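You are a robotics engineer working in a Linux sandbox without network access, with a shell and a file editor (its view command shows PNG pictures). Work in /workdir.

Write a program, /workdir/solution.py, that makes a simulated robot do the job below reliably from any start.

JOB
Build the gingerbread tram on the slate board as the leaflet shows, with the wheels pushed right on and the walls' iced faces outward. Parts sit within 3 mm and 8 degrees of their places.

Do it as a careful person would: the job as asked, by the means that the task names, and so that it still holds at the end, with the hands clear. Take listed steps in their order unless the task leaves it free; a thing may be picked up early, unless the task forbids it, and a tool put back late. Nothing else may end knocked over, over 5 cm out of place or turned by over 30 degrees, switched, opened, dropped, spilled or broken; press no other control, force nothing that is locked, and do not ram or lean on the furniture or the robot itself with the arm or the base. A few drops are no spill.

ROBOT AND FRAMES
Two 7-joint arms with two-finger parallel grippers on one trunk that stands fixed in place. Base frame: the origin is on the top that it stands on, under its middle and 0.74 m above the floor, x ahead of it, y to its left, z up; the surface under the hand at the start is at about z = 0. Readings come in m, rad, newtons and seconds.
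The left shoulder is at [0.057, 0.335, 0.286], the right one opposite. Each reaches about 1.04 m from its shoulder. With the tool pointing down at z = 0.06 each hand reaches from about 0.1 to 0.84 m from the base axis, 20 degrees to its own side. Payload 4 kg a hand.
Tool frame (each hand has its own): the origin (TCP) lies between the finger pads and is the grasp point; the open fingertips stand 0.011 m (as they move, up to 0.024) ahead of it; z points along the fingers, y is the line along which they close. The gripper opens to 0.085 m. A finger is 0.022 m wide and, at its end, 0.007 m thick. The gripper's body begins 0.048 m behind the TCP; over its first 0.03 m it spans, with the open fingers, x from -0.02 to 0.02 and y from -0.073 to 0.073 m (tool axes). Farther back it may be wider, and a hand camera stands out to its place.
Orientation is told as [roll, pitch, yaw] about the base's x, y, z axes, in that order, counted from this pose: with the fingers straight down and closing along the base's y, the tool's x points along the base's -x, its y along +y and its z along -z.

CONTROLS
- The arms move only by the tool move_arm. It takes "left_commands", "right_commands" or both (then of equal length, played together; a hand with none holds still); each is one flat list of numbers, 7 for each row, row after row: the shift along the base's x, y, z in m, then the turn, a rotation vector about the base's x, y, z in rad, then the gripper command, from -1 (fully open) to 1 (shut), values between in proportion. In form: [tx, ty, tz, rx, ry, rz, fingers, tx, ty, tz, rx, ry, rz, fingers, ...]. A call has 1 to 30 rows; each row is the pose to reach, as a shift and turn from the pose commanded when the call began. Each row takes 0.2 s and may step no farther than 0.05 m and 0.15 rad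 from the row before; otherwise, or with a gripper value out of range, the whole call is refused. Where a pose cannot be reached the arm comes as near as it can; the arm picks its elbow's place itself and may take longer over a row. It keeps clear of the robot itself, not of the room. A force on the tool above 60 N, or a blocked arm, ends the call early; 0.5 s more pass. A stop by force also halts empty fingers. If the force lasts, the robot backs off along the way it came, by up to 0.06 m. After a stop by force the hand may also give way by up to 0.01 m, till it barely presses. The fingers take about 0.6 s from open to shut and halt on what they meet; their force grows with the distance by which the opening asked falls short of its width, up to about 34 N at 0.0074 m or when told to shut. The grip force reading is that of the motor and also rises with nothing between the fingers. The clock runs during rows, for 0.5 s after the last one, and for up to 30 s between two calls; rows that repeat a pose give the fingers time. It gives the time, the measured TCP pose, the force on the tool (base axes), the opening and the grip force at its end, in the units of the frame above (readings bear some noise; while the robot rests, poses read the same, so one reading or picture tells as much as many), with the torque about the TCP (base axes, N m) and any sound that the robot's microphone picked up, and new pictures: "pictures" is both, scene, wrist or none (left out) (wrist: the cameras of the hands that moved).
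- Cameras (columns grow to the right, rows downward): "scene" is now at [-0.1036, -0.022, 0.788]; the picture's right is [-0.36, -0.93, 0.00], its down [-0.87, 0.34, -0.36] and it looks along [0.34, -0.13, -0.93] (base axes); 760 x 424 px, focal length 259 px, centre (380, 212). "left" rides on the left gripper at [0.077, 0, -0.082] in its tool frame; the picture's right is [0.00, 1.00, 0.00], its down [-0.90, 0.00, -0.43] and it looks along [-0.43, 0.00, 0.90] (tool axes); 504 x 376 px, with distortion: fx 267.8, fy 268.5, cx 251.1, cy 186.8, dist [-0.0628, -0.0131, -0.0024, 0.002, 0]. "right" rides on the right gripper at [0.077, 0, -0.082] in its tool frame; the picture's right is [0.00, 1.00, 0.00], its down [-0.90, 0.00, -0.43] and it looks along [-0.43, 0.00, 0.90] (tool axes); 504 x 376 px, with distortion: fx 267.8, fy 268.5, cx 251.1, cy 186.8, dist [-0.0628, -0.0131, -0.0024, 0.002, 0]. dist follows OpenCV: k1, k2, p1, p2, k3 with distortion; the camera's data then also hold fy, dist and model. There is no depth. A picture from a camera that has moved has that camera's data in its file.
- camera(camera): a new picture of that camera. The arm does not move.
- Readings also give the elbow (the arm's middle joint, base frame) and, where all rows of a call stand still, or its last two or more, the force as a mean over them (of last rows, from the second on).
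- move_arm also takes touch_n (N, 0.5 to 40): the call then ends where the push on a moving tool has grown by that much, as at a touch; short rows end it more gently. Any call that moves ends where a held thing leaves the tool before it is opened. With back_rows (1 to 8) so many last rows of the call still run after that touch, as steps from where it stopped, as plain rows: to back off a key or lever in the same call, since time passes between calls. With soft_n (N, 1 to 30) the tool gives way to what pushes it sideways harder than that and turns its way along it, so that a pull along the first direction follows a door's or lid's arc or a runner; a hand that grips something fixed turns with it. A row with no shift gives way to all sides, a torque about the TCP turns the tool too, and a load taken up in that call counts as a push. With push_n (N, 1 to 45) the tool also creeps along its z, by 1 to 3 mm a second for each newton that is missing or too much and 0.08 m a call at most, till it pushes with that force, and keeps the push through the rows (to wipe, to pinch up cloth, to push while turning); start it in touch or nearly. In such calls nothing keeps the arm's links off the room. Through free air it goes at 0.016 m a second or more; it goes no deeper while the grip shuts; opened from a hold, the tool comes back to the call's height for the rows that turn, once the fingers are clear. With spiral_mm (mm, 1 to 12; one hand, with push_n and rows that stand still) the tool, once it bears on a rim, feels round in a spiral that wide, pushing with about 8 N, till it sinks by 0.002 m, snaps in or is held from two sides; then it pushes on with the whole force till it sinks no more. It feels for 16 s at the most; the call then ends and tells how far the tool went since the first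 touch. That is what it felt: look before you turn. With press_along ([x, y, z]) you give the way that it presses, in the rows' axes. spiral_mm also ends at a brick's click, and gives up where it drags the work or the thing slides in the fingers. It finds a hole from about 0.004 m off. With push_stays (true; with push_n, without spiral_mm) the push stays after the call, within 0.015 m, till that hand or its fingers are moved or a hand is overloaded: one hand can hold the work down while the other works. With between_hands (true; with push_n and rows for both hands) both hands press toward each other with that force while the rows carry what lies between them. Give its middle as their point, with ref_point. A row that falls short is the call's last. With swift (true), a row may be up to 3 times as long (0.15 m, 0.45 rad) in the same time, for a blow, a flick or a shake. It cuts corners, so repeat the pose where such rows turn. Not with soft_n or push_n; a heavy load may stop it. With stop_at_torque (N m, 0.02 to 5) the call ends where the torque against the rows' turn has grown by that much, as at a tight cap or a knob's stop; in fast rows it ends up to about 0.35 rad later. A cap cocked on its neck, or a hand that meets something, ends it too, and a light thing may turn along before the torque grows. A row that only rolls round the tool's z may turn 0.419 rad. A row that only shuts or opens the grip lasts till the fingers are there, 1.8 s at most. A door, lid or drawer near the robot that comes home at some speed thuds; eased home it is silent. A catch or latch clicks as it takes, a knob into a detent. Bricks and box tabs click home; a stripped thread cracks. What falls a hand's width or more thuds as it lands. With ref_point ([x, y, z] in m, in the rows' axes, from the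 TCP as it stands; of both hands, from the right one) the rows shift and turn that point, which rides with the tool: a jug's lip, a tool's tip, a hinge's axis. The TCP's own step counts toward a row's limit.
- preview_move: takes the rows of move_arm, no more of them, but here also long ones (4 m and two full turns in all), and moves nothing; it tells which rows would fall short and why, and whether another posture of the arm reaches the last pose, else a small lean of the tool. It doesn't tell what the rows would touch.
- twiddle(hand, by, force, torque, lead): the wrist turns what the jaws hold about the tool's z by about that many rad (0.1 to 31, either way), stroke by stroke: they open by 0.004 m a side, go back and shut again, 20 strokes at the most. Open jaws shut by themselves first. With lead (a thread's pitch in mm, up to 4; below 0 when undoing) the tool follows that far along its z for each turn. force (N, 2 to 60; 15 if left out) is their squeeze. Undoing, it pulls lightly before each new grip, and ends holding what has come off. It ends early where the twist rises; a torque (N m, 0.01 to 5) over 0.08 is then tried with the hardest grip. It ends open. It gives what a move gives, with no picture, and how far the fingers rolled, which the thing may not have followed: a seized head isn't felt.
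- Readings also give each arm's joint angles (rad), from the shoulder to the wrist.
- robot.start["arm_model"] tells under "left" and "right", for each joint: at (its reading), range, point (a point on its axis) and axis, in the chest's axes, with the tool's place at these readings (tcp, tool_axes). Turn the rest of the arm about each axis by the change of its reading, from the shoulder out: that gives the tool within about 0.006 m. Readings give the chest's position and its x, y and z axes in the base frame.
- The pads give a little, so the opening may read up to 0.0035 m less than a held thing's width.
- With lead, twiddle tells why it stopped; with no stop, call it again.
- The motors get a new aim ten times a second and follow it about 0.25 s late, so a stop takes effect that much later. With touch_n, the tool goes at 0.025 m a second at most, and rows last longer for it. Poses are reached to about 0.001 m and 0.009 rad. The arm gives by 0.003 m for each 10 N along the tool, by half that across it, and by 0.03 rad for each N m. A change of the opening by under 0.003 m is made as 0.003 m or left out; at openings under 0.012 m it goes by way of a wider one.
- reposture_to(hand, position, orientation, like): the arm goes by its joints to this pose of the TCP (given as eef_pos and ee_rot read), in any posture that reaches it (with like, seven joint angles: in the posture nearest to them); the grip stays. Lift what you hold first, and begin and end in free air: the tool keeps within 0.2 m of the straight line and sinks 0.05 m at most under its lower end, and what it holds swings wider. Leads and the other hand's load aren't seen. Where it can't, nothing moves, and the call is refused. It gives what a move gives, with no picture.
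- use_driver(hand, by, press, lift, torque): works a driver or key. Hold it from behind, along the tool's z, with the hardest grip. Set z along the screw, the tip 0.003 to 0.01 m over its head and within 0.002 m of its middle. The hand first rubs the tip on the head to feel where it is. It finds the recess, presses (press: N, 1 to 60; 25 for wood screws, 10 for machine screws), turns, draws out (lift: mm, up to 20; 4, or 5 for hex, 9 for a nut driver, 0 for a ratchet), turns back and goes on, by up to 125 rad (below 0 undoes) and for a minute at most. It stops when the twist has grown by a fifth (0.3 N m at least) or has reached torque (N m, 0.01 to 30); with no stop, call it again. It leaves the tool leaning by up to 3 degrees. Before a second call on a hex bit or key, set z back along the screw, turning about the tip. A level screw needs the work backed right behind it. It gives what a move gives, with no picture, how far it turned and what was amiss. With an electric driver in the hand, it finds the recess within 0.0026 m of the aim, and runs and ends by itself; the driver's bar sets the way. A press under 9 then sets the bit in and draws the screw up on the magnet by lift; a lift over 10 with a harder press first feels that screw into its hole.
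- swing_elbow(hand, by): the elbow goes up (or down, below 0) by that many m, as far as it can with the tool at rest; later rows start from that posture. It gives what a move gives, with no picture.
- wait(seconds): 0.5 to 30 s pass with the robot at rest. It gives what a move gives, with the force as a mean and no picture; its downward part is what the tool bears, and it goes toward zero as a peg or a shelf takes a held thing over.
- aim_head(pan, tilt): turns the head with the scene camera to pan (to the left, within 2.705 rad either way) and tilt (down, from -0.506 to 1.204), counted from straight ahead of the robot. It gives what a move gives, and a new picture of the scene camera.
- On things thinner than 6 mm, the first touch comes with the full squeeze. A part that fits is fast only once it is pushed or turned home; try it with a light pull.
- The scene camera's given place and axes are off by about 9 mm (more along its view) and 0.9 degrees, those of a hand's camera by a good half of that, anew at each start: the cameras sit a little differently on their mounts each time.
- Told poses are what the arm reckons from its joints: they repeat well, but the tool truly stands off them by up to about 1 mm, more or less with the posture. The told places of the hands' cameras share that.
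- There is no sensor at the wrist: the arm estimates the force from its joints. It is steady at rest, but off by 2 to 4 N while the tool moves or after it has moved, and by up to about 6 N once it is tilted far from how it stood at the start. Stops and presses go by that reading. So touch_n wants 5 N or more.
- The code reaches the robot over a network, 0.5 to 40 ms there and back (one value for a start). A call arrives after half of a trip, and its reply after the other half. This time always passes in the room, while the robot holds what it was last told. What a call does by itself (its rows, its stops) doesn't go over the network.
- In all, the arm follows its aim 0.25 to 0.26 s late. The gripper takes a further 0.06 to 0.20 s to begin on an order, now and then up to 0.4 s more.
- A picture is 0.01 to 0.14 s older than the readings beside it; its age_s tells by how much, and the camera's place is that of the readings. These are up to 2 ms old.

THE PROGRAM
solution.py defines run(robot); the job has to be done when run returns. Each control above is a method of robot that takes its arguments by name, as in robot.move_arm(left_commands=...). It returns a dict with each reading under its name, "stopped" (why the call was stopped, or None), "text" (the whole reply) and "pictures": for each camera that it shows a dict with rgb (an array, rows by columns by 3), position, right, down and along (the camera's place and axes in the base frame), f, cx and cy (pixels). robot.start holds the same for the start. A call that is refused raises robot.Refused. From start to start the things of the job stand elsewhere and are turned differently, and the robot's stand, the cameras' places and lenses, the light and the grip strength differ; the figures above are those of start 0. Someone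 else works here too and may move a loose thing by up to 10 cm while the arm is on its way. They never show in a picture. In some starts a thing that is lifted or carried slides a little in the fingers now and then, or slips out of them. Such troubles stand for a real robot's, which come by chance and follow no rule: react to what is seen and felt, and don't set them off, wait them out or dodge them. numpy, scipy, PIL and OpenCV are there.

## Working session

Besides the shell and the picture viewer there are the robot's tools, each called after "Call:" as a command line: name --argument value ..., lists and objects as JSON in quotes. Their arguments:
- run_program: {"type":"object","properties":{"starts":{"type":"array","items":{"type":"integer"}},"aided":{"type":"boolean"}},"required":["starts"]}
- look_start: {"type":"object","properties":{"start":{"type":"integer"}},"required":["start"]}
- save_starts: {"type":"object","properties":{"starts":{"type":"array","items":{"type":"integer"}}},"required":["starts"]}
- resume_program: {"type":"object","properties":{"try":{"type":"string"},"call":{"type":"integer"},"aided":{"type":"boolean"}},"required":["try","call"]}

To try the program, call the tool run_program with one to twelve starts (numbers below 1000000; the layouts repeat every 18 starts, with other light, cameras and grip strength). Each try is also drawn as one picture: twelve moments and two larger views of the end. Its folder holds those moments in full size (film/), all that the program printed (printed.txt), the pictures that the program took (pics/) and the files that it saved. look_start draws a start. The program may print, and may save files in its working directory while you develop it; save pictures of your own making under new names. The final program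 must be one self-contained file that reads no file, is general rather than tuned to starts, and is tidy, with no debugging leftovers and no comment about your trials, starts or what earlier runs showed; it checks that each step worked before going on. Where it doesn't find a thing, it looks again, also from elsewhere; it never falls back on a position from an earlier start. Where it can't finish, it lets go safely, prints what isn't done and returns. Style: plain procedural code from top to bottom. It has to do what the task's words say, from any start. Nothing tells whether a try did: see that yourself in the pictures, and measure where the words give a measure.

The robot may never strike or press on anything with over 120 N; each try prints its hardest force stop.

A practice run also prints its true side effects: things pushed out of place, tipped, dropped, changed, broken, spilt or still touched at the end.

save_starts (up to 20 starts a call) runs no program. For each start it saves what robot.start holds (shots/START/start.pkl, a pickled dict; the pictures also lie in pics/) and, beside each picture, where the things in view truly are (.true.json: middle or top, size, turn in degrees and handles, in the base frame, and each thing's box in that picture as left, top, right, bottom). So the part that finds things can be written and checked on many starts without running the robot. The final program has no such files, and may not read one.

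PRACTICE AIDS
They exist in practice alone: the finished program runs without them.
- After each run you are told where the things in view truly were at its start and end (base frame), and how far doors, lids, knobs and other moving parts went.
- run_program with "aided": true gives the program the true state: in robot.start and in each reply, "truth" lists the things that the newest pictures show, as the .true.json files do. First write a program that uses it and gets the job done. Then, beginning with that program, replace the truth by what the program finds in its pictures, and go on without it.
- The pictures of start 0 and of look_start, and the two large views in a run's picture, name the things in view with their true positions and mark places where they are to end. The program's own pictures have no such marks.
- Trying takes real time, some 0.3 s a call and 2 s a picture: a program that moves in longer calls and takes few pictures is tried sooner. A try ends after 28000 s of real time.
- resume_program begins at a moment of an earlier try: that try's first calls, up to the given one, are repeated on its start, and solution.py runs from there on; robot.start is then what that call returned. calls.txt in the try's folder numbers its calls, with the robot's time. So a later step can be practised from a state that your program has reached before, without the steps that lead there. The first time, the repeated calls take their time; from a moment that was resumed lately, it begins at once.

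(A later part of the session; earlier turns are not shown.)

Call:
run_program --starts '[182,183,184,185,186,187,188,189,190,191,192,193]'

```text
start 182: the program ran to its end; ended at 1133 s after 561 calls; force stops 0; side effects: none; picture: runs/055_start182/film.png
truly, at the start (base frame, m): slate board middle [0.391, -0.077, 0.03], turned 132.0 degrees; chocolate wheel middle [0.23, 0.17, 0.02], turned -72.0 degrees; chocolate wheel middle [0.278, 0.185, 0.02], turned -72.0 degrees; chocolate wheel middle [0.251, 0.103, 0.02], turned -72.0 degrees; chocolate wheel middle [0.299, 0.118, 0.02], turned -72.0 degrees; gingerbread floor middle [0.192, -0.284, 0.012], turned -101.0 degrees; gingerbread end wall middle [0.409, 0.276, 0.053], turned -97.0 degrees; gingerbread end wall middle [0.394, 0.156, 0.053], turned -97.0 degrees; gingerbread side wall middle [0.482, -0.358, 0.036], turned -75.0 degrees; gingerbread side wall middle [0.533, -0.345, 0.036], turned -75.0 degrees; gingerbread roof middle [0.37, -0.445, 0.01], turned -90.0 degrees; marzipan sign middle [0.502, 0.097, 0.009], turned 126.0 degrees; marzipan sign middle [0.147, -0.024, 0.009], turned 49.0 degrees; chocolate pantograph middle [0.25, 0.34, 0.033], turned -53.0 degrees; biscuit holder middle [0.401, 0.216, 0.011], turned -97.0 degrees; biscuit holder middle [0.507, -0.352, 0.01], turned -75.0 degrees
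truly, at the end (base frame, m): slate board middle [0.391, -0.077, 0.03], turned 132.0 degrees; chocolate wheel middle [0.384, -0.04, 0.03], turned 132.0 degrees; chocolate wheel middle [0.398, -0.114, 0.03], turned 132.0 degrees; chocolate wheel middle [0.427, -0.088, 0.03], turned -48.0 degrees; gingerbread floor middle [0.391, -0.077, 0.058], turned 131.0 degrees; gingerbread end wall middle [0.346, -0.024, 0.087], turned -139.0 degrees; gingerbread end wall middle [0.438, -0.13, 0.087], turned 41.0 degrees; gingerbread side wall middle [0.375, -0.092, 0.086], turned -49.0 degrees; gingerbread side wall middle [0.409, -0.062, 0.086], turned 131.0 degrees; gingerbread roof middle [0.392, -0.077, 0.126], turned 131.0 degrees; marzipan sign middle [0.439, -0.13, 0.131], turned 42.0 degrees; marzipan sign middle [0.346, -0.025, 0.131], turned -138.0 degrees; chocolate pantograph middle [0.393, -0.077, 0.149], turned 131.0 degrees; toothpick cup middle [0.26, 0.845, 0.031], turned -90.0 degrees; biscuit holder middle [0.25, 0.34, 0.01], turned -53.0 degrees
The tram is built.

start 183: the program ran to its end; ended at 1075 s after 514 calls; force stops 0; side effects: none; picture: runs/055_start183/film.png
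truly, at the start (base frame, m): slate board middle [0.273, -0.032, 0.03], turned -113.0 degrees; chocolate wheel middle [0.235, 0.229, 0.02], turned -96.0 degrees; chocolate wheel middle [0.285, 0.223, 0.02], turned -96.0 degrees; chocolate wheel middle [0.228, 0.159, 0.02], turned -96.0 degrees; chocolate wheel middle [0.278, 0.154, 0.02], turned -96.0 degrees; gingerbread floor middle [0.447, -0.064, 0.012], turned -100.0 degrees; gingerbread end wall middle [0.414, 0.345, 0.053], turned -110.0 degrees; gingerbread end wall middle [0.372, 0.232, 0.053], turned -110.0 degrees; gingerbread side wall middle [0.379, -0.328, 0.036], turned -94.0 degrees; gingerbread side wall middle [0.431, -0.331, 0.036], turned -94.0 degrees; gingerbread roof middle [0.222, -0.314, 0.01], turned -176.0 degrees; marzipan sign middle [0.133, 0.125, 0.009], turned -136.0 degrees; marzipan sign middle [0.069, -0.121, 0.009], turned -48.0 degrees; chocolate pantograph middle [0.151, 0.237, 0.033], turned -89.0 degrees; biscuit holder middle [0.393, 0.288, 0.011], turned -110.0 degrees; biscuit holder middle [0.257, 0.191, 0.006], turned -96.0 degrees
truly, at the end (base frame, m): slate board middle [0.273, -0.032, 0.03], turned -113.0 degrees; chocolate wheel middle [0.267, 0.005, 0.03], turned 67.0 degrees; chocolate wheel middle [0.242, -0.054, 0.03], turned 67.0 degrees; gingerbread floor middle [0.273, -0.032, 0.058], turned -113.0 degrees; gingerbread end wall middle [0.3, 0.032, 0.087], turned 157.0 degrees; gingerbread end wall middle [0.246, -0.097, 0.087], turned -23.0 degrees; gingerbread side wall middle [0.251, -0.024, 0.086], turned -113.0 degrees; gingerbread roof middle [0.273, -0.032, 0.126], turned -113.0 degrees; marzipan sign middle [0.3, 0.032, 0.131], turned 157.0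 degrees; marzipan sign middle [0.246, -0.096, 0.131], turned 157.0 degrees; chocolate pantograph middle [0.272, -0.032, 0.149], turned -113.0 degrees; toothpick cup middle [0.21, 0.895, 0.031], turned -90.0 degrees
Trouble with the sign 1: the sign 1 has been moved
Trouble with the sign 1: the sign 1 has been moved
The tram is built.

start 184: the program ran to its end; ended at 983 s after 498 calls; force stops 0; side effects: none; picture: runs/055_start184/film.png
truly, at the start (base frame, m): slate board middle [0.379, 0.029, 0.03], turned -86.0 degrees; chocolate wheel middle [0.281, 0.298, 0.02], turned -113.0 degrees; chocolate wheel middle [0.327, 0.279, 0.02], turned -113.0 degrees; chocolate wheel middle [0.254, 0.233, 0.02], turned -113.0 degrees; chocolate wheel middle [0.3, 0.214, 0.02], turned -113.0 degrees; gingerbread floor middle [0.177, -0.216, 0.012], turned 11.0 degrees; gingerbread end wall middle [0.43, 0.378, 0.053], turned -104.0 degrees; gingerbread end wall middle [0.401, 0.262, 0.053], turned -104.0 degrees; gingerbread side wall middle [0.418, -0.246, 0.036], turned -87.0 degrees; gingerbread side wall middle [0.47, -0.243, 0.036], turned -87.0 degrees; gingerbread roof middle [0.345, -0.241, 0.01], turned -95.0 degrees; marzipan sign middle [0.199, 0.158, 0.009], turned 90.0 degrees; marzipan sign middle [0.214, 0.101, 0.009], turned -117.0 degrees; chocolate pantograph middle [0.214, 0.406, 0.033], turned -108.0 degrees; biscuit holder middle [0.415, 0.32, 0.011], turned -104.0 degrees; biscuit holder middle [0.291, 0.256, 0.006], turned -113.0 degrees
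truly, at the end (base frame, m): slate board middle [0.378, 0.029, 0.03], turned -86.0 degrees; chocolate wheel middle [0.356, 0.059, 0.03], turned -86.0 degrees; chocolate wheel middle [0.395, 0.062, 0.03], turned 94.0 degrees; chocolate wheel middle [0.361, -0.004, 0.031], turned 94.0 degrees; chocolate wheel middle [0.399, -0.001, 0.03], turned 94.0 degrees; gingerbread floor middle [0.378, 0.029, 0.058], turned -85.0 degrees; gingerbread end wall middle [0.373, 0.099, 0.087], turned -176.0 degrees; gingerbread end wall middle [0.384, -0.04, 0.087], turned 4.0 degrees; gingerbread side wall middle [0.355, 0.028, 0.086], turned -85.0 degrees; gingerbread side wall middle [0.401, 0.031, 0.086], turned 94.0 degrees; gingerbread roof middle [0.379, 0.03, 0.126], turned 95.0 degrees; marzipan sign middle [0.384, -0.039, 0.131], turned -175.0 degrees; marzipan sign middle [0.373, 0.099, 0.131], turned -175.0 degrees; chocolate pantograph middle [0.379, 0.03, 0.149], turned 94.0 degrees; biscuit holder middle [0.214, 0.406, 0.01], turned -108.0 degrees
The tram is built.

start 185: the program ran to its end; ended at 1068 s after 536 calls; force stops 0; side effects: none; picture: runs/055_start185/film.png
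truly, at the start (base frame, m): slate board middle [0.352, -0.162, 0.03], turned 9.0 degrees; chocolate wheel middle [0.211, 0.14, 0.02], turned -90.0 degrees; chocolate wheel middle [0.261, 0.141, 0.02], turned -90.0 degrees; chocolate wheel middle [0.211, 0.07, 0.02], turned -90.0 degrees; chocolate wheel middle [0.261, 0.071, 0.02], turned -90.0 degrees; gingerbread floor middle [0.091, -0.177, 0.012], turned -100.0 degrees; gingerbread end wall middle [0.406, 0.187, 0.053], turned -93.0 degrees; gingerbread end wall middle [0.4, 0.067, 0.053], turned -93.0 degrees; gingerbread side wall middle [0.506, -0.384, 0.036], turned -90.0 degrees; gingerbread side wall middle [0.558, -0.383, 0.036], turned -90.0 degrees; gingerbread roof middle [0.334, -0.403, 0.01], turned -107.0 degrees; marzipan sign middle [0.2, 0.256, 0.009], turned -141.0 degrees; marzipan sign middle [0.479, 0.024, 0.009], turned 79.0 degrees; chocolate pantograph middle [0.323, 0.124, 0.033], turned -97.0 degrees; biscuit holder middle [0.403, 0.127, 0.011], turned -93.0 degrees; biscuit holder middle [0.323, 0.124, 0.01], turned -97.0 degrees
truly, at the end (base frame, m): slate board middle [0.352, -0.162, 0.03], turned 9.0 degrees; chocolate wheel middle [0.387, -0.176, 0.031], turned -171.0 degrees; chocolate wheel middle [0.324, -0.186, 0.03], turned -171.0 degrees; gingerbread floor middle [0.352, -0.162, 0.058], turned -171.0 degrees; gingerbread end wall middle [0.421, -0.151, 0.087], turned 99.0 degrees; gingerbread end wall middle [0.283, -0.174, 0.087], turned -81.0 degrees; gingerbread side wall middle [0.348, -0.14, 0.086], turned -171.0 degrees; gingerbread side wall middle [0.355, -0.185, 0.086], turned 9.0 degrees; gingerbread roof middle [0.352, -0.162, 0.126], turned -171.0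 degrees; marzipan sign middle [0.421, -0.151, 0.131], turned -81.0 degrees; marzipan sign middle [0.283, -0.174, 0.131], turned 99.0 degrees; chocolate pantograph middle [0.352, -0.163, 0.149], turned 9.0 degrees
The tram is built.

start 186: the program ran to its end; ended at 1186 s after 547 calls; force stops 0; side effects: none; picture: runs/055_start186/film.png
truly, at the start (base frame, m): slate board middle [0.29, -0.032, 0.03], turned -92.0 degrees; chocolate wheel middle [0.145, 0.211, 0.02], turned -80.0 degrees; chocolate wheel middle [0.194, 0.219, 0.02], turned -80.0 degrees; chocolate wheel middle [0.157, 0.142, 0.02], turned -80.0 degrees; chocolate wheel middle [0.206, 0.15, 0.02], turned -80.0 degrees; gingerbread floor middle [0.107, -0.106, 0.012], turned 8.0 degrees; gingerbread end wall middle [0.291, 0.352, 0.053], turned -86.0 degrees; gingerbread end wall middle [0.3, 0.232, 0.053], turned -86.0 degrees; gingerbread side wall middle [0.391, -0.275, 0.036], turned -84.0 degrees; gingerbread side wall middle [0.443, -0.27, 0.036], turned -84.0 degrees; gingerbread roof middle [0.269, -0.285, 0.01], turned -97.0 degrees; marzipan sign middle [0.04, 0.142, 0.009], turned -149.0 degrees; marzipan sign middle [0.319, 0.142, 0.009], turned 72.0 degrees; chocolate pantograph middle [0.162, 0.317, 0.033], turned -66.0 degrees; leaflet middle [0.49, 0.087, 0.133], turned -94.0 degrees; biscuit holder middle [0.295, 0.292, 0.011], turned -86.0 degrees
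truly, at the end (base frame, m): slate board middle [0.29, -0.032, 0.03], turned -92.0 degrees; chocolate wheel middle [0.272, 0.001, 0.03], turned 88.0 degrees; chocolate wheel middle [0.27, -0.063, 0.03], turned 88.0 degrees; gingerbread floor middle [0.29, -0.032, 0.058], turned -92.0 degrees; gingerbread end wall middle [0.293, 0.038, 0.087], turned 179.0 degrees; gingerbread end wall middle [0.288, -0.102, 0.087], turned -1.0 degrees; gingerbread side wall middle [0.267, -0.032, 0.086], turned -92.0 degrees; gingerbread side wall middle [0.313, -0.033, 0.086], turned 88.0 degrees; gingerbread roof middle [0.291, -0.032, 0.126], turned 88.0 degrees; marzipan sign middle [0.293, 0.038, 0.131], turned 179.0 degrees; marzipan sign middle [0.288, -0.102, 0.131], turned -2.0 degrees; chocolate pantograph middle [0.291, -0.032, 0.149], turned 88.0 degrees
The tram is built.

start 187: the program ran to its end; ended at 2886 s after 978 calls; force stops 0; side effects: none; picture: runs/055_start187/film.png
truly, at the start (base frame, m): slate board middle [0.283, 0.033, 0.03], turned 1.0 degrees; chocolate wheel middle [0.187, 0.314, 0.02], turned -70.0 degrees; chocolate wheel middle [0.234, 0.331, 0.02], turned -70.0 degrees; chocolate wheel middle [0.211, 0.248, 0.02], turned -70.0 degrees; chocolate wheel middle [0.258, 0.265, 0.02], turned -70.0 degrees; gingerbread floor middle [0.057, -0.154, 0.012], turned 84.0 degrees; gingerbread end wall middle [0.365, 0.354, 0.053], turned -102.0 degrees; gingerbread end wall middle [0.34, 0.236, 0.053], turned -102.0 degrees; gingerbread side wall middle [0.305, -0.157, 0.036], turned -92.0 degrees; gingerbread side wall middle [0.357, -0.159, 0.036], turned -92.0 degrees; gingerbread roof middle [0.254, -0.364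, 0.01], turned -24.0 degrees; marzipan sign middle [0.202, 0.152, 0.009], turned -143.0 degrees; marzipan sign middle [0.056, 0.086, 0.009], turned 92.0 degrees; chocolate pantograph middle [0.315, 0.453, 0.033], turned -64.0 degrees; biscuit holder middle [0.315, 0.453, 0.01], turned -64.0 degrees; biscuit holder middle [0.331, -0.158, 0.01], turned -92.0 degrees
truly, at the end (base frame, m): slate board middle [0.283, 0.033, 0.03], turned 1.0 degrees; chocolate wheel middle [0.316, 0.014, 0.03], turned -179.0 degrees; chocolate wheel middle [0.251, 0.052, 0.03], turned -179.0 degrees; chocolate wheel middle [0.252, 0.013, 0.03], turned -179.0 degrees; gingerbread floor middle [0.282, -0.075, 0.046], turned 167.0 degrees; gingerbread end wall middle [0.343, -0.123, 0.058], turned 158.0 degrees; gingerbread end wall middle [0.207, -0.097, 0.04], turned -47.0 degrees; gingerbread side wall middle [0.27, -0.119, 0.072], turned 169.0 degrees; gingerbread side wall middle [0.278, -0.113, 0.026], turned -12.0 degrees; gingerbread roof middle [0.263, -0.184, 0.028], turned -15.0 degrees; marzipan sign middle [0.35, -0.206, 0.029], turned -86.0 degrees; chocolate pantograph middle [0.273, 0.607, 0.002], turned 113.0 degrees; biscuit holder middle [0.316, 0.454, 0.01], turned -64.0 degrees
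Trouble with the floor: stopped in row 5 (left hand): the held thing left the tool; the commanded pose is now the measured one
Trouble with the floor: stopped in row 6 (left hand): the held thing left the tool; the commanded pose is now the measured one
Trouble with the end wall 1: the end wall 1 does not sit in its place
Trouble with the side wall 2: stopped in row 6 (left hand): the held thing left the tool; the commanded pose is now the measured one
Trouble with the pantograph: stopped (left hand): the held thing left the tool; the commanded pose is now the measured one
No picture from there: stopped (left hand): the held thing left the tool; the commanded pose is now the measured one
Trouble with the pantograph: the board is nowhere to be seen
Trouble with the pantograph: the board is nowhere to be seen
Stopping: the pantograph could not be set in
Not done: pantograph

start 188: the program ran to its end; ended at 1174 s after 557 calls; force stops 0; side effects: none; picture: runs/055_start188/film.png
truly, at the start (base frame, m): slate board middle [0.397, 0.04, 0.03], turned -113.0 degrees; chocolate wheel middle [0.144, 0.268, 0.02], turned -84.0 degrees; chocolate wheel middle [0.194, 0.273, 0.02], turned -84.0 degrees; chocolate wheel middle [0.152, 0.198, 0.02], turned -84.0 degrees; chocolate wheel middle [0.201, 0.204, 0.02], turned -84.0 degrees; gingerbread floor middle [0.356, -0.278, 0.012], turned 101.0 degrees; gingerbread end wall middle [0.422, 0.403, 0.053], turned -86.0 degrees; gingerbread end wall middle [0.431, 0.283, 0.053], turned -86.0 degrees; gingerbread side wall middle [0.467, -0.27, 0.036], turned -78.0 degrees; gingerbread side wall middle [0.518, -0.259, 0.036], turned -78.0 degrees; gingerbread roof middle [0.14, -0.112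, 0.01], turned -70.0 degrees; marzipan sign middle [0.241, 0.093, 0.009], turned -123.0 degrees; marzipan sign middle [0.369, -0.144, 0.009], turned -28.0 degrees; biscuit holder middle [0.427, 0.343, 0.011], turned -86.0 degrees; leaflet middle [0.675, 0.152, 0.133], turned -89.0 degrees; biscuit holder middle [0.493, -0.264, 0.01], turned -78.0 degrees
truly, at the end (base frame, m): slate board middle [0.397, 0.04, 0.03], turned -113.0 degrees; gingerbread floor middle [0.396, 0.04, 0.058], turned -113.0 degrees; gingerbread end wall middle [0.424, 0.105, 0.087], turned 157.0 degrees; gingerbread end wall middle [0.369, -0.024, 0.087], turned -23.0 degrees; gingerbread side wall middle [0.375, 0.05, 0.086], turned -113.0 degrees; gingerbread side wall middle [0.418, 0.032, 0.086], turned 66.0 degrees; gingerbread roof middle [0.397, 0.04, 0.126], turned 67.0 degrees; marzipan sign middle [0.369, -0.024, 0.131], turned 156.0 degrees; marzipan sign middle [0.425, 0.104, 0.131], turned 157.0 degrees; chocolate pantograph middle [0.397, 0.04, 0.149], turned 66.0 degrees; biscuit holder middle [0.179, 0.428, 0.01], turned -98.0 degrees
The tram is built.

start 189: the program ran to its end; ended at 1161 s after 551 calls; force stops 0; side effects: none; picture: runs/055_start189/film.png
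truly, at the start (base frame, m): slate board middle [0.332, -0.037, 0.03], turned -102.0 degrees; chocolate wheel middle [0.256, 0.208, 0.02], turned -90.0 degrees; chocolate wheel middle [0.306, 0.208, 0.02], turned -90.0 degrees; chocolate wheel middle [0.256, 0.138, 0.02], turned -90.0 degrees; chocolate wheel middle [0.306, 0.138, 0.02], turned -90.0 degrees; gingerbread floor middle [0.089, -0.163, 0.012], turned -10.0 degrees; gingerbread end wall middle [0.434, 0.273, 0.053], turned -67.0 degrees; gingerbread end wall middle [0.481, 0.163, 0.053], turned -67.0 degrees; gingerbread side wall middle [0.482, -0.283, 0.036], turned -106.0 degrees; gingerbread side wall middle [0.532, -0.298, 0.036], turned -106.0 degrees; gingerbread roof middle [0.264, -0.433, 0.01], turned 25.0 degrees; marzipan sign middle [0.454, 0.059, 0.009], turned -164.0 degrees; marzipan sign middle [0.347, -0.207, 0.009], turned -15.0 degrees; chocolate pantograph middle [0.345, 0.303, 0.033], turned -84.0 degrees; biscuit holder middle [0.458, 0.218, 0.011], turned -67.0 degrees; biscuit holder middle [0.345, 0.303, 0.01], turned -84.0 degrees
truly, at the end (base frame, m): slate board middle [0.332, -0.037, 0.03], turned -102.0 degrees; chocolate wheel middle [0.319, -0.001, 0.03], turned 78.0 degrees; chocolate wheel middle [0.306, -0.064, 0.03], turned 78.0 degrees; gingerbread floor middle [0.332, -0.037, 0.058], turned -102.0 degrees; gingerbread end wall middle [0.347, 0.031, 0.087], turned 168.0 degrees; gingerbread end wall middle [0.318, -0.105, 0.087], turned -12.0 degrees; gingerbread side wall middle [0.31, -0.033, 0.086], turned -102.0 degrees; gingerbread roof middle [0.333, -0.037, 0.126], turned 78.0 degrees; marzipan sign middle [0.347, 0.031, 0.131], turned 168.0 degrees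; marzipan sign middle [0.318, -0.105, 0.131], turned -12.0 degrees; chocolate pantograph middle [0.333, -0.037, 0.149], turned -102.0 degrees
Trouble with the pantograph: stopped in row 5 (left hand): the held thing left the tool; the commanded pose is now the measured one
The tram is built.

start 190: the program ran to its end; ended at 1181 s after 572 calls; force stops 0; side effects: none; picture: runs/055_start190/film.png
truly, at the start (base frame, m): slate board middle [0.39, -0.17, 0.03], turned -67.0 degrees; chocolate wheel middle [0.151, 0.072, 0.02], turned -89.0 degrees; chocolate wheel middle [0.201, 0.073, 0.02], turned -89.0 degrees; chocolate wheel middle [0.152, 0.002, 0.02], turned -89.0 degrees; chocolate wheel middle [0.202, 0.003, 0.02], turned -89.0 degrees; gingerbread floor middle [0.201, -0.522, 0.012], turned 142.0 degrees; gingerbread end wall middle [0.414, 0.201, 0.053], turned -82.0 degrees; gingerbread end wall middle [0.432, 0.082, 0.053], turned -82.0 degrees; gingerbread side wall middle [0.47, -0.414, 0.036], turned -93.0 degrees; gingerbread side wall middle [0.521, -0.417, 0.036], turned -93.0 degrees; gingerbread roof middle [0.321, -0.387, 0.01], turned 178.0 degrees; marzipan sign middle [0.113, -0.26, 0.009], turned -36.0 degrees; marzipan sign middle [0.094, -0.044, 0.009], turned -57.0 degrees; chocolate pantograph middle [0.305, 0.213, 0.033], turned -99.0 degrees; biscuit holder middle [0.496, -0.416, 0.01], turned -93.0 degrees; biscuit holder middle [0.423, 0.142, 0.011], turned -82.0 degrees
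truly, at the end (base frame, m): slate board middle [0.389, -0.17, 0.03], turned -67.0 degrees; chocolate wheel middle [0.395, -0.133, 0.03], turned -67.0 degrees; chocolate wheel middle [0.384, -0.207, 0.03], turned 113.0 degrees; chocolate wheel middle [0.42, -0.192, 0.03], turned -67.0 degrees; gingerbread floor middle [0.39, -0.171, 0.058], turned 113.0 degrees; gingerbread end wall middle [0.363, -0.105, 0.087], turned -157.0 degrees; gingerbread end wall middle [0.417, -0.235, 0.087], turned 23.0 degrees; gingerbread side wall middle [0.368, -0.179, 0.086], turned -67.0 degrees; gingerbread side wall middle [0.411, -0.161, 0.086], turned 113.0 degrees; gingerbread roof middle [0.39, -0.169, 0.126], turned 113.0 degrees; marzipan sign middle [0.363, -0.105, 0.131], turned 23.0 degrees; marzipan sign middle [0.417, -0.234, 0.131], turned -157.0 degrees; chocolate pantograph middle [0.39, -0.169, 0.149], turned 112.0 degrees
Trouble with the pantograph: stopped (left hand): the held thing left the tool; the commanded pose is now the measured one
The tram is built.

start 191: the program ran to its end; ended at 1248 s after 611 calls; force stops 0; side effects: none; picture: runs/055_start191/film.png
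truly, at the start (base frame, m): slate board middle [0.341, 0.058, 0.03], turned -164.0 degrees; chocolate wheel middle [0.162, 0.277, 0.02], turned -67.0 degrees; chocolate wheel middle [0.208, 0.296, 0.02], turned -67.0 degrees; chocolate wheel middle [0.189, 0.212, 0.02], turned -67.0 degrees; chocolate wheel middle [0.235, 0.231, 0.02], turned -67.0 degrees; gingerbread floor middle [0.089, -0.165, 0.012], turned 144.0 degrees; gingerbread end wall middle [0.359, 0.331, 0.053], turned -73.0 degrees; gingerbread end wall middle [0.393, 0.216, 0.053], turned -73.0 degrees; gingerbread side wall middle [0.385, -0.187, 0.036], turned -101.0 degrees; gingerbread side wall middle [0.436, -0.197, 0.036], turned -101.0 degrees; gingerbread roof middle [0.271, -0.208, 0.01], turned -80.0 degrees; marzipan sign middle [0.175, 0.105, 0.009], turned 21.0 degrees; marzipan sign middle [0.137, -0.05, 0.009], turned 171.0 degrees; chocolate pantograph middle [0.183, 0.386, 0.033], turned -119.0 degrees; biscuit holder middle [0.411, -0.192, 0.01], turned -101.0 degrees; leaflet middle [0.641, 0.161, 0.133], turned -92.0 degrees
truly, at the end (base frame, m): slate board middle [0.341, 0.057, 0.03], turned -164.0 degrees; chocolate wheel middle [0.377, 0.047, 0.03], turned -164.0 degrees; gingerbread floor middle [0.341, 0.057, 0.058], turned 16.0 degrees; gingerbread end wall middle [0.408, 0.076, 0.087], turned 106.0 degrees; gingerbread end wall middle [0.274, 0.038, 0.087], turned -74.0 degrees; gingerbread side wall middle [0.335, 0.08, 0.086], turned -164.0 degrees; gingerbread side wall middle [0.347, 0.035, 0.086], turned 16.0 degrees; gingerbread roof middle [0.342, 0.057, 0.126], turned 16.0 degrees; marzipan sign middle [0.408, 0.076, 0.131], turned 106.0 degrees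; marzipan sign middle [0.274, 0.037, 0.131], turned 105.0 degrees; chocolate pantograph middle [0.342, 0.057, 0.149], turned -164.0 degrees; biscuit holder middle [0.183, 0.386, 0.01], turned -119.0 degrees
Trouble with the wheel 1: stopped (right hand): the held thing left the tool; the commanded pose is now the measured one
Trouble with the wheel 1: stopped in row 4 (right hand): the held thing left the tool; the commanded pose is now the measured one
The tram is built.

start 192: the program ran to its end; ended at 1057 s after 531 calls; force stops 0; side effects: none; picture: runs/055_start192/film.png
truly, at the start (base frame, m): slate board middle [0.346, -0.066, 0.03], turned -86.0 degrees; chocolate wheel middle [0.265, 0.214, 0.02], turned -103.0 degrees; chocolate wheel middle [0.313, 0.203, 0.02], turned -103.0 degrees; chocolate wheel middle [0.249, 0.146, 0.02], turned -103.0 degrees; chocolate wheel middle [0.298, 0.134, 0.02], turned -103.0 degrees; gingerbread floor middle [0.16, -0.04, 0.012], turned -76.0 degrees; gingerbread end wall middle [0.416, 0.289, 0.053], turned -54.0 degrees; gingerbread end wall middle [0.488, 0.192, 0.053], turned -54.0 degrees; gingerbread side wall middle [0.478, -0.286, 0.036], turned -76.0 degrees; gingerbread side wall middle [0.529, -0.273, 0.036], turned -76.0 degrees; gingerbread roof middle [0.348, -0.329, 0.01], turned -88.0 degrees; marzipan sign middle [0.175, 0.09, 0.009], turned 111.0 degrees; marzipan sign middle [0.479, -0.109, 0.009], turned 136.0 degrees; chocolate pantograph middle [0.313, 0.335, 0.033], turned -120.0 degrees; biscuit holder middle [0.452, 0.241, 0.011], turned -54.0 degrees; biscuit holder middle [0.281, 0.174, 0.006], turned -103.0 degrees
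truly, at the end (base frame, m): slate board middle [0.345, -0.066, 0.03], turned -86.0 degrees; chocolate wheel middle [0.323, -0.036, 0.03], turned 94.0 degrees; chocolate wheel middle [0.328, -0.1, 0.03], turned 94.0 degrees; gingerbread floor middle [0.345, -0.067, 0.058], turned 94.0 degrees; gingerbread end wall middle [0.341, 0.003, 0.087], turned -176.0 degrees; gingerbread end wall middle [0.351, -0.136, 0.087], turned 4.0 degrees; gingerbread side wall middle [0.322, -0.068, 0.086], turned -86.0 degrees; gingerbread side wall middle [0.368, -0.065, 0.086], turned 94.0 degrees; gingerbread roof middle [0.346, -0.066, 0.126], turned -86.0 degrees; marzipan sign middle [0.341, 0.003, 0.131], turned -176.0 degrees; marzipan sign middle [0.351, -0.136, 0.131], turned 4.0 degrees; chocolate pantograph middle [0.347, -0.067, 0.149], turned -86.0 degrees; biscuit holder middle [0.313, 0.335, 0.01], turned -120.0 degrees
Trouble with the sign 1: the sign 1 has been moved
Trouble with the sign 1: the sign 1 has been moved
The tram is built.

start 193: the program ran to its end; ended at 1063 s after 517 calls; force stops 0; side effects: none; picture: runs/055_start193/film.png
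truly, at the start (base frame, m): slate board middle [0.306, -0.071, 0.03], turned -82.0 degrees; chocolate wheel middle [0.253, 0.209, 0.02], turned -106.0 degrees; chocolate wheel middle [0.301, 0.195, 0.02], turned -106.0 degrees; chocolate wheel middle [0.234, 0.141, 0.02], turned -106.0 degrees; chocolate wheel middle [0.282, 0.128, 0.02], turned -106.0 degrees; gingerbread floor middle [0.306, -0.326, 0.012], turned 27.0 degrees; gingerbread end wall middle [0.476, 0.248, 0.053], turned -115.0 degrees; gingerbread end wall middle [0.426, 0.139, 0.053], turned -115.0 degrees; gingerbread side wall middle [0.478, -0.34, 0.036], turned -87.0 degrees; gingerbread side wall middle [0.53, -0.337, 0.036], turned -87.0 degrees; gingerbread roof middle [0.491, -0.126, 0.01], turned 90.0 degrees; marzipan sign middle [0.495, -0.002, 0.009], turned -174.0 degrees; chocolate pantograph middle [0.341, 0.296, 0.033], turned -62.0 degrees; biscuit holder middle [0.451, 0.193, 0.011], turned -115.0 degrees; biscuit holder middle [0.504, -0.338, 0.01], turned -87.0 degrees; biscuit holder middle [0.267, 0.168, 0.006], turned -106.0 degrees
truly, at the end (base frame, m): slate board middle [0.305, -0.07, 0.03], turned -81.0 degrees; gingerbread floor middle [0.305, -0.071, 0.058], turned 99.0 degrees; gingerbread end wall middle [0.294, -0.002, 0.087], turned -171.0 degrees; gingerbread end wall middle [0.316, -0.14, 0.087], turned 9.0 degrees; gingerbread side wall middle [0.283, -0.074, 0.086], turned -81.0 degrees; gingerbread side wall middle [0.328, -0.067, 0.086], turned 99.0 degrees; gingerbread roof middle [0.306, -0.071, 0.126], turned 99.0 degrees; marzipan sign middle [0.317, -0.14, 0.131], turned 9.0 degrees; marzipan sign middle [0.295, -0.002, 0.131], turned -171.0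 degrees; chocolate pantograph middle [0.306, -0.071, 0.149], turned -81.0 degrees
The tram is built.
```

```bash
cd /workdir; cmp solution.py tmp/solution_055.py && echo same; ls runs/055_start187 runs/055_start187/film | head -60; cat runs/055_start187/printed.txt; tail -60 runs/055_start187/calls.txt
```

```text
same
runs/055_start187:
calls.txt
film
film.png
pics
printed.txt
solution.py

runs/055_start187/film:
00_0s.png
01_82s.png
02_147s.png
03_260s.png
04_409s.png
05_660s.png
06_1013s.png
07_1322s.png
08_1633s.png
09_1920s.png
10_2348s.png
11_2886s.png
Trouble with the floor: stopped in row 5 (left hand): the held thing left the tool; the commanded pose is now the measured one
Trouble with the floor: stopped in row 6 (left hand): the held thing left the tool; the commanded pose is now the measured one
Trouble with the end wall 1: the end wall 1 does not sit in its place
Trouble with the side wall 2: stopped in row 6 (left hand): the held thing left the tool; the commanded pose is now the measured one
Trouble with the pantograph: stopped (left hand): the held thing left the tool; the commanded pose is now the measured one
No picture from there: stopped (left hand): the held thing left the tool; the commanded pose is now the measured one
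Trouble with the pantograph: the board is nowhere to be seen
Trouble with the pantograph: the board is nowhere to be seen
Stopping: the pantograph could not be set in
Not done: pantograph
916 2583.1 s preview_move
917 2584.0 s move_arm
918 2584.1 s camera
919 2598.5 s reposture_to
920 2606.8 s reposture_to
921 2606.9 s preview_move
922 2607.8 s move_arm
923 2607.8 s camera
924 2634.1 s reposture_to
925 2634.1 s preview_move
926 2635.0 s move_arm
927 2635.0 s camera
928 2646.7 s reposture_to
929 2646.8 s preview_move
930 2647.7 s move_arm
931 2647.7 s camera
932 2673.9 s reposture_to
933 2679.9 s reposture_to
934 2680.0 s preview_move
935 2680.9 s move_arm
936 2680.9 s camera
937 2696.0 s reposture_to
938 2700.6 s reposture_to
939 2700.6 s preview_move
940 2701.6 s move_arm
941 2701.6 s camera
942 2723.2 s reposture_to
943 2732.6 s reposture_to
944 2732.6 s preview_move
945 2733.5 s move_arm
946 2733.6 s camera
947 2751.0 s reposture_to
948 2762.5 s reposture_to
949 2762.6 s preview_move
950 2763.5 s move_arm
951 2763.5 s camera
952 2774.2 s reposture_to
953 2774.2 s preview_move
954 2775.2 s move_arm
955 2775.2 s camera
956 2788.0 s reposture_to
957 2792.6 s reposture_to
958 2792.6 s preview_move
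959 2793.5 s move_arm
960 2793.6 s camera
961 2815.8 s reposture_to
962 2815.9 s preview_move
963 2816.8 s move_arm
964 2816.8 s camera
965 2831.5 s reposture_to
966 2840.9 s reposture_to
967 2841.0 s preview_move
968 2841.9 s move_arm
969 2841.9 s camera
970 2867.8 s reposture_to
971 2875.0 s reposture_to
972 2875.0 s preview_move
973 2875.9 s move_arm
974 2875.9 s camera
975 2885.6 s reposture_to
```

View /workdir/runs/055_start187/film.png

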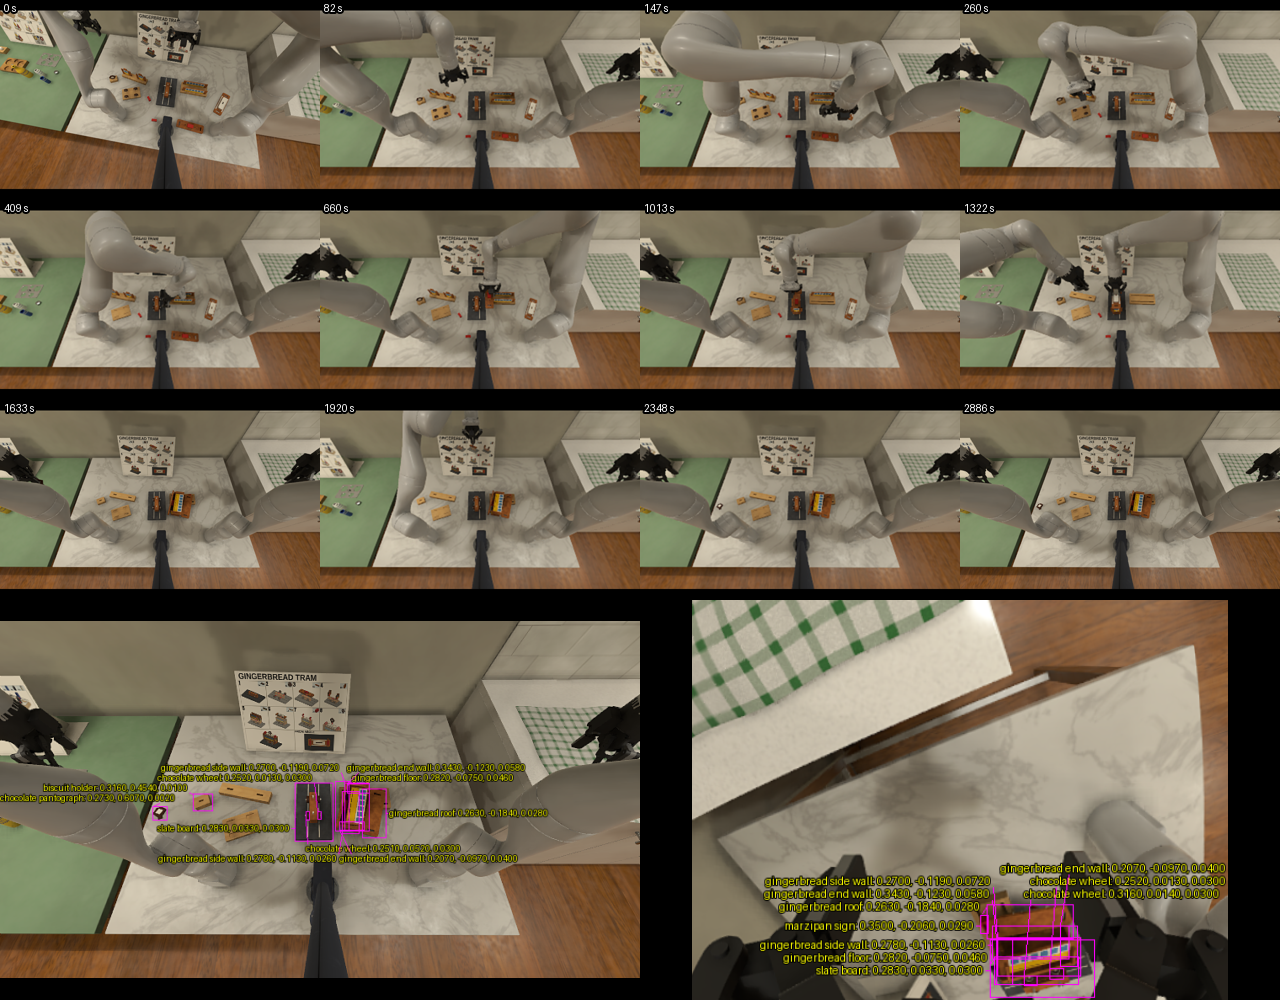

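```bash
cd /workdir; awk '$2>1300 && $2<1640' runs/055_start187/calls.txt; ls runs/055_start187/pics | grep png | tail -90
```

```text
572 1300.7 s move_arm
573 1301.6 s move_arm
574 1302.8 s move_arm
575 1304.9 s move_arm
576 1306.9 s move_arm
577 1310.2 s reposture_to
578 1310.3 s preview_move
579 1311.4 s move_arm
580 1311.4 s camera
581 1314.3 s move_arm
582 1314.3 s camera
583 1317.6 s move_arm
584 1317.6 s camera
585 1322.0 s reposture_to
586 1322.1 s camera
587 1325.0 s move_arm
588 1326.1 s move_arm
589 1327.2 s move_arm
590 1328.3 s move_arm
591 1331.5 s move_arm
592 1331.5 s camera
593 1332.1 s camera
594 1336.8 s move_arm
595 1338.3 s move_arm
596 1339.8 s move_arm
597 1343.8 s reposture_to
598 1345.0 s move_arm
599 1345.0 s camera
600 1346.5 s move_arm
601 1346.6 s camera
602 1350.7 s move_arm
603 1357.1 s reposture_to
604 1357.1 s preview_move
605 1358.8 s move_arm
606 1358.8 s camera
607 1360.4 s move_arm
608 1360.4 s camera
609 1361.5 s move_arm
610 1363.2 s move_arm
611 1364.5 s move_arm
612 1365.5 s move_arm
613 1366.6 s move_arm
614 1368.7 s move_arm
615 1370.8 s move_arm
616 1376.5 s reposture_to
617 1376.5 s preview_move
618 1377.7 s move_arm
619 1377.7 s camera
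620 1380.3 s move_arm
621 1380.3 s camera
622 1383.9 s move_arm
623 1383.9 s camera
624 1386.2 s move_arm
625 1387.3 s move_arm
626 1388.5 s move_arm
627 1391.4 s move_arm
628 1391.4 s camera
629 1395.0 s move_arm
630 1396.6 s move_arm
631 1398.1 s move_arm
632 1399.3 s move_arm
633 1399.4 s camera
634 1400.9 s move_arm
635 1400.9 s camera
636 1411.7 s move_arm
637 1420.8 s reposture_to
638 1420.8 s preview_move
639 1422.5 s move_arm
640 1422.6 s camera
641 1424.1 s move_arm
642 1424.2 s camera
643 1425.2 s move_arm
644 1426.8 s move_arm
645 1427.9 s move_arm
646 1428.8 s move_arm
647 1430.1 s move_arm
648 1432.2 s move_arm
649 1434.3 s move_arm
650 1436.3 s reposture_to
651 1436.3 s preview_move
652 1437.5 s move_arm
653 1437.5 s camera
654 1440.0 s move_arm
655 1440.0 s camera
656 1443.6 s move_arm
657 1443.6 s camera
658 1445.7 s move_arm
659 1446.8 s move_arm
660 1450.0 s move_arm
661 1450.0 s camera
662 1453.9 s move_arm
663 1455.7 s move_arm
664 1457.2 s move_arm
665 1458.5 s move_arm
666 1458.5 s camera
667 1460.2 s move_arm
668 1460.3 s camera
669 1466.2 s move_arm
670 1476.9 s reposture_to
671 1479.2 s reposture_to
672 1479.2 s preview_move
673 1480.7 s move_arm
674 1480.8 s camera
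675 1482.2 s move_arm
676 1482.2 s camera
677 1483.3 s move_arm
678 1485.4 s move_arm
679 1486.7 s move_arm
680 1488.8 s move_arm
681 1490.7 s move_arm
682 1494.7 s reposture_to
683 1495.9 s move_arm
684 1497.4 s move_arm
685 1510.7 s reposture_to
686 1510.8 s preview_move
687 1512.3 s move_arm
688 1512.3 s camera
689 1514.3 s move_arm
690 1514.3 s camera
691 1516.4 s move_arm
692 1516.5 s camera
693 1519.0 s move_arm
694 1519.1 s camera
695 1521.0 s move_arm
696 1521.0 s camera
697 1537.9 s reposture_to
698 1547.9 s reposture_to
699 1547.9 s preview_move
700 1549.2 s move_arm
701 1550.5 s move_arm
702 1550.6 s camera
703 1552.4 s move_arm
704 1552.4 s camera
705 1554.2 s move_arm
706 1554.2 s camera
707 1556.4 s move_arm
708 1556.4 s camera
709 1558.3 s move_arm
710 1558.3 s camera
711 1570.0 s move_arm
712 1578.2 s reposture_to
713 1578.2 s preview_move
714 1579.7 s move_arm
715 1580.7 s move_arm
716 1580.7 s camera
717 1581.6 s move_arm
718 1584.4 s move_arm
719 1585.5 s move_arm
720 1587.6 s move_arm
721 1589.5 s move_arm
722 1589.6 s camera
723 1596.3 s reposture_to
724 1596.4 s preview_move
725 1602.2 s reposture_to
726 1602.2 s preview_move
727 1603.7 s move_arm
728 1604.9 s move_arm
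729 1607.8 s move_arm
730 1608.9 s move_arm
731 1610.0 s move_arm
732 1612.6 s move_arm
733 1615.7 s reposture_to
734 1621.4 s reposture_to
735 1621.4 s preview_move
736 1622.3 s move_arm
737 1622.3 s camera
738 1625.9 s move_arm
739 1631.7 s reposture_to
740 1632.7 s aim_head
593_right.png
597_left.png
598_right.png
605_left.png
607_left.png
613_right.png
615_right.png
628_right.png
630_right.png
632_right.png
635_left.png
641_right.png
642_left.png
648_right.png
650_right.png
655_right.png
657_right.png
668_right.png
670_right.png
672_right.png
677_right.png
683_right.png
685_right.png
690_right.png
692_right.png
703_right.png
705_right.png
707_right.png
711_right.png
716_right.png
718_right.png
725_left.png
727_left.png
739_left.png
741_left.png
743_left.png
745_left.png
747_left.png
753_right.png
755_right.png
757_right.png
760_right.png
762_right.png
768_right.png
774_right.png
789_left.png
792_scene.png
796_right.png
800_right.png
804_right.png
810_right.png
814_right.png
818_right.png
834_left.png
840_right.png
844_right.png
848_right.png
853_left.png
858_right.png
862_right.png
866_left.png
873_right.png
877_right.png
881_right.png
885_right.png
889_right.png
894_left.png
899_right.png
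903_right.png
907_left.png
912_scene.png
916_right.png
920_right.png
924_right.png
929_left.png
933_left.png
939_right.png
944_left.png
949_right.png
953_right.png
958_right.png
962_right.png
966_right.png
970_right.png
975_left.png
980_right.png
986_left.png
990_left.png
994_left.png
999_right.png
```

```bash
cd /workdir; wc -l src/*; cat src/d_move.py
```

```text
  276 src/a_geom.py
  110 src/b_parts.py
  236 src/c_see.py
  172 src/d_move.py
  375 src/e_world.py
  723 src/f_build.py
 1892 total


# ---------------------------------------------------------------- the arms

HANDS = ('left', 'right')
SIDE = {'left': 1, 'right': -1}
UP = np.array([0.0, 0.0, 1.0])
TRAVEL_HEIGHT = 0.27
FULLY_OPEN = 0.085
NOW = {}
AIM = {}
OPENING = {hand: FULLY_OPEN for hand in HANDS}
MOUNT = {camera: np.eye(4) for camera in (*HANDS, 'scene')}


class Trouble(Exception):
    """A step has not worked."""


class Refusal(Trouble):
    """The robot has refused a call, and nothing has moved."""


class Unseen(Trouble):
    """A search of the whole table has not found a thing."""


def call(control, **arguments):
    try:
        NOW.update(getattr(NOW['robot'], control)(**arguments))
    except NOW['robot'].Refused as refusal:
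        raise Refusal(str(refusal))
    return NOW.get('stopped')


def other(hand):
    return HANDS[hand == 'left']


def tool(hand):
    roll, pitch, yaw = NOW[hand + '_ee_rot']
    return frame(*NOW[hand + '_eef_pos'], yaw, pitch, roll) @ DOWN


def shifted(pose, shift):
    return frame(*shift) @ pose


def way_between(start, goal):
    """Shift and rotation vector from one pose to another, in the base's axes."""
    return np.r_[goal[:3, 3] - start[:3, 3], Rotation.from_matrix(goal[:3, :3] @ start[:3, :3].T).as_rotvec()]


def arm_at(hand, joints):
    """The places of the joints and the pose of the tool at these joint angles."""
    arm = NOW['arm_model'][hand]
    pose, points = frame(*NOW['chest position']), []
    for angle, rest, point, axis in zip(joints, arm['at'], arm['point'], arm['axis']):
        turn = nudge([0, 0, 0, *np.multiply(axis, angle - rest)])
        turn[:3, 3] = point - turn[:3, :3] @ point
        points.append(place(pose, point))
        pose = pose @ turn
    end = frame(*arm['tcp'])
    end[:3, :3] = np.transpose(arm['tool_axes'])
    return np.array(points), pose @ end


def posture(hand, goal):
    """Joint angles for a tool pose, elbow up and away from the joints' ends, and how awkward they are (over 1: no use)."""
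    arm = NOW['arm_model'][hand]
    limits = np.transpose(arm['range']) + np.outer(BOTH, [0.2, 0.1, 0.2, 0.07, 0.2, 0.1, 0.25])
    x, y = goal[:2, 3] - 0.3 * goal[:2, 2] - arm['point'][0][:2]
    bearing = SIDE[hand] * np.arctan2(y, x)
    seed = [-bearing, 0.6, 0, 1.6, 0, 0.9, wrap(np.pi + bearing - SIDE[hand] * yaw_of(goal @ DOWN))]

    def faults(joints):
        return np.r_[way_between(arm_at(hand, joints)[1], goal) * ([400] * 3 + [150] * 3), 0.4 * joints[[2, 4]]]

    best = least_squares(faults, np.clip(seed, limits[0] + 0.01, limits[1] - 0.01), bounds=limits, max_nfev=25, ftol=1e-3)
    points = arm_at(hand, best.x)[0]
    links = np.vstack([np.linspace(points[3], points[5], 12), np.linspace(points[5], goal[:3, 3] - 0.08 * goal[:3, 2], 8)])
    return best.x, norm(best.fun) + max(0, 0.13 - norm(links[:, :2] + np.outer(links[:, 2], [0.08, 0])).min()) * 40


def rows_through(hand, goals, step):
    """Rows from the commanded pose straight through the goals, with one more to come to rest."""
    ways = [np.zeros(6)]
    for goal in goals:
        way = way_between(AIM[hand], goal)
        count = max(norm((way - ways[-1])[:3]) / step, norm((way - ways[-1])[3:]) / 0.13)
        ways += list(np.linspace(ways[-1], way, int(min(count, 28 // len(goals) - 1)) + 2)[1:])
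    fingers = 1 - 2 * OPENING[hand] / FULLY_OPEN
    return {hand + '_commands': [float(value) for way in ways[1:] + ways[-1:] for value in (*way, fingers)]}


def move(hand, *goals, step=0.04, **options):
    """Moves the tool and keeps track of the commanded pose. Gives the reason for a stop, if any."""
    start, line = AIM[hand], (goals[-1] - AIM[hand])[:3, 3]
    stopped = call('move_arm', **rows_through(hand, goals, step), **options)
    AIM[hand] = goals[-1]
    if stopped and 'touch_n' in options:
        AIM[hand] = shifted(goals[-1], line * ((tool(hand) - start)[:3, 3] @ line / (line @ line) - 1))
    if 'push_n' in options or norm((tool(hand) - AIM[hand])[:3, 3]) > (3 * MM if stopped else 15 * MM):
        AIM[hand] = tool(hand)
    return stopped


def go(hand, *goals, **options):
    """A move through free air that has to arrive."""
    for _ in range(2):
        stopped = move(hand, *goals, **options)
        left = way_between(tool(hand), goals[-1])
        if stopped:
            raise Trouble(stopped)
        if norm(left[:3]) < 2 * MM and norm(left[3:]) < 0.025:
            return
        NOTE('short', left / MM)
        AIM[hand], goals = tool(hand), goals[-1:]
        if norm(NOW[hand + '_ft_force']) > 15:
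            break
    raise Trouble('a pose was not reached')


def set_fingers(hand, opening):
    OPENING[hand] = np.clip(opening, 0, FULLY_OPEN)
    move(hand, AIM[hand])
    return NOW[hand + '_grip_width']


def holding(hand):
    """Whether something keeps the fingers from the opening that they were asked for."""
    return NOW[hand + '_grip_width'] > OPENING[hand] + 1.5 * MM or NOW[hand + '_finger_force'] > 5


def raised(pose, height):
    return shifted(pose, UP * max(height - pose[2, 3], 0))


def above(pose, height):
    return shifted(pose, UP * height)


def behind(pose, distance, aside=0.0):
    """The tool pose drawn back along the fingers, and moved along the line on which they close."""
    return pose @ frame(y=aside, z=-distance)


def tilt(pose):
    return np.arccos(np.clip(-pose[2, 2], -1, 1))


def reposture(hand, goal):
    """Goes by the joints over to above the goal. False if the arm finds no way."""
    high = raised(goal, TRAVEL_HEIGHT)
    yaw = yaw_of(high @ DOWN)
    lean = frame(yaw=-yaw) @ high @ DOWN
    try:
        stopped = call('reposture_to', hand=hand, position=high[:3, 3].tolist(), like=posture(hand, goal)[0].tolist(),
                       orientation=[*np.arctan2(-lean[[1, 2], [2, 0]], lean[[1, 0], [1, 0]]).tolist(), float(yaw)])
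    except Refusal:
        return False
    AIM[hand] = tool(hand) if stopped else high
    if stopped:
        raise Trouble(stopped)
    return True


def preview(hand, *goals):
    call('preview_move', **rows_through(hand, goals, 0.1))
    if 'fall short' in NOW['text']:
        NOTE('preview', NOW['text'][:200])
        raise Refusal(f'the {hand} arm cannot get there')
```

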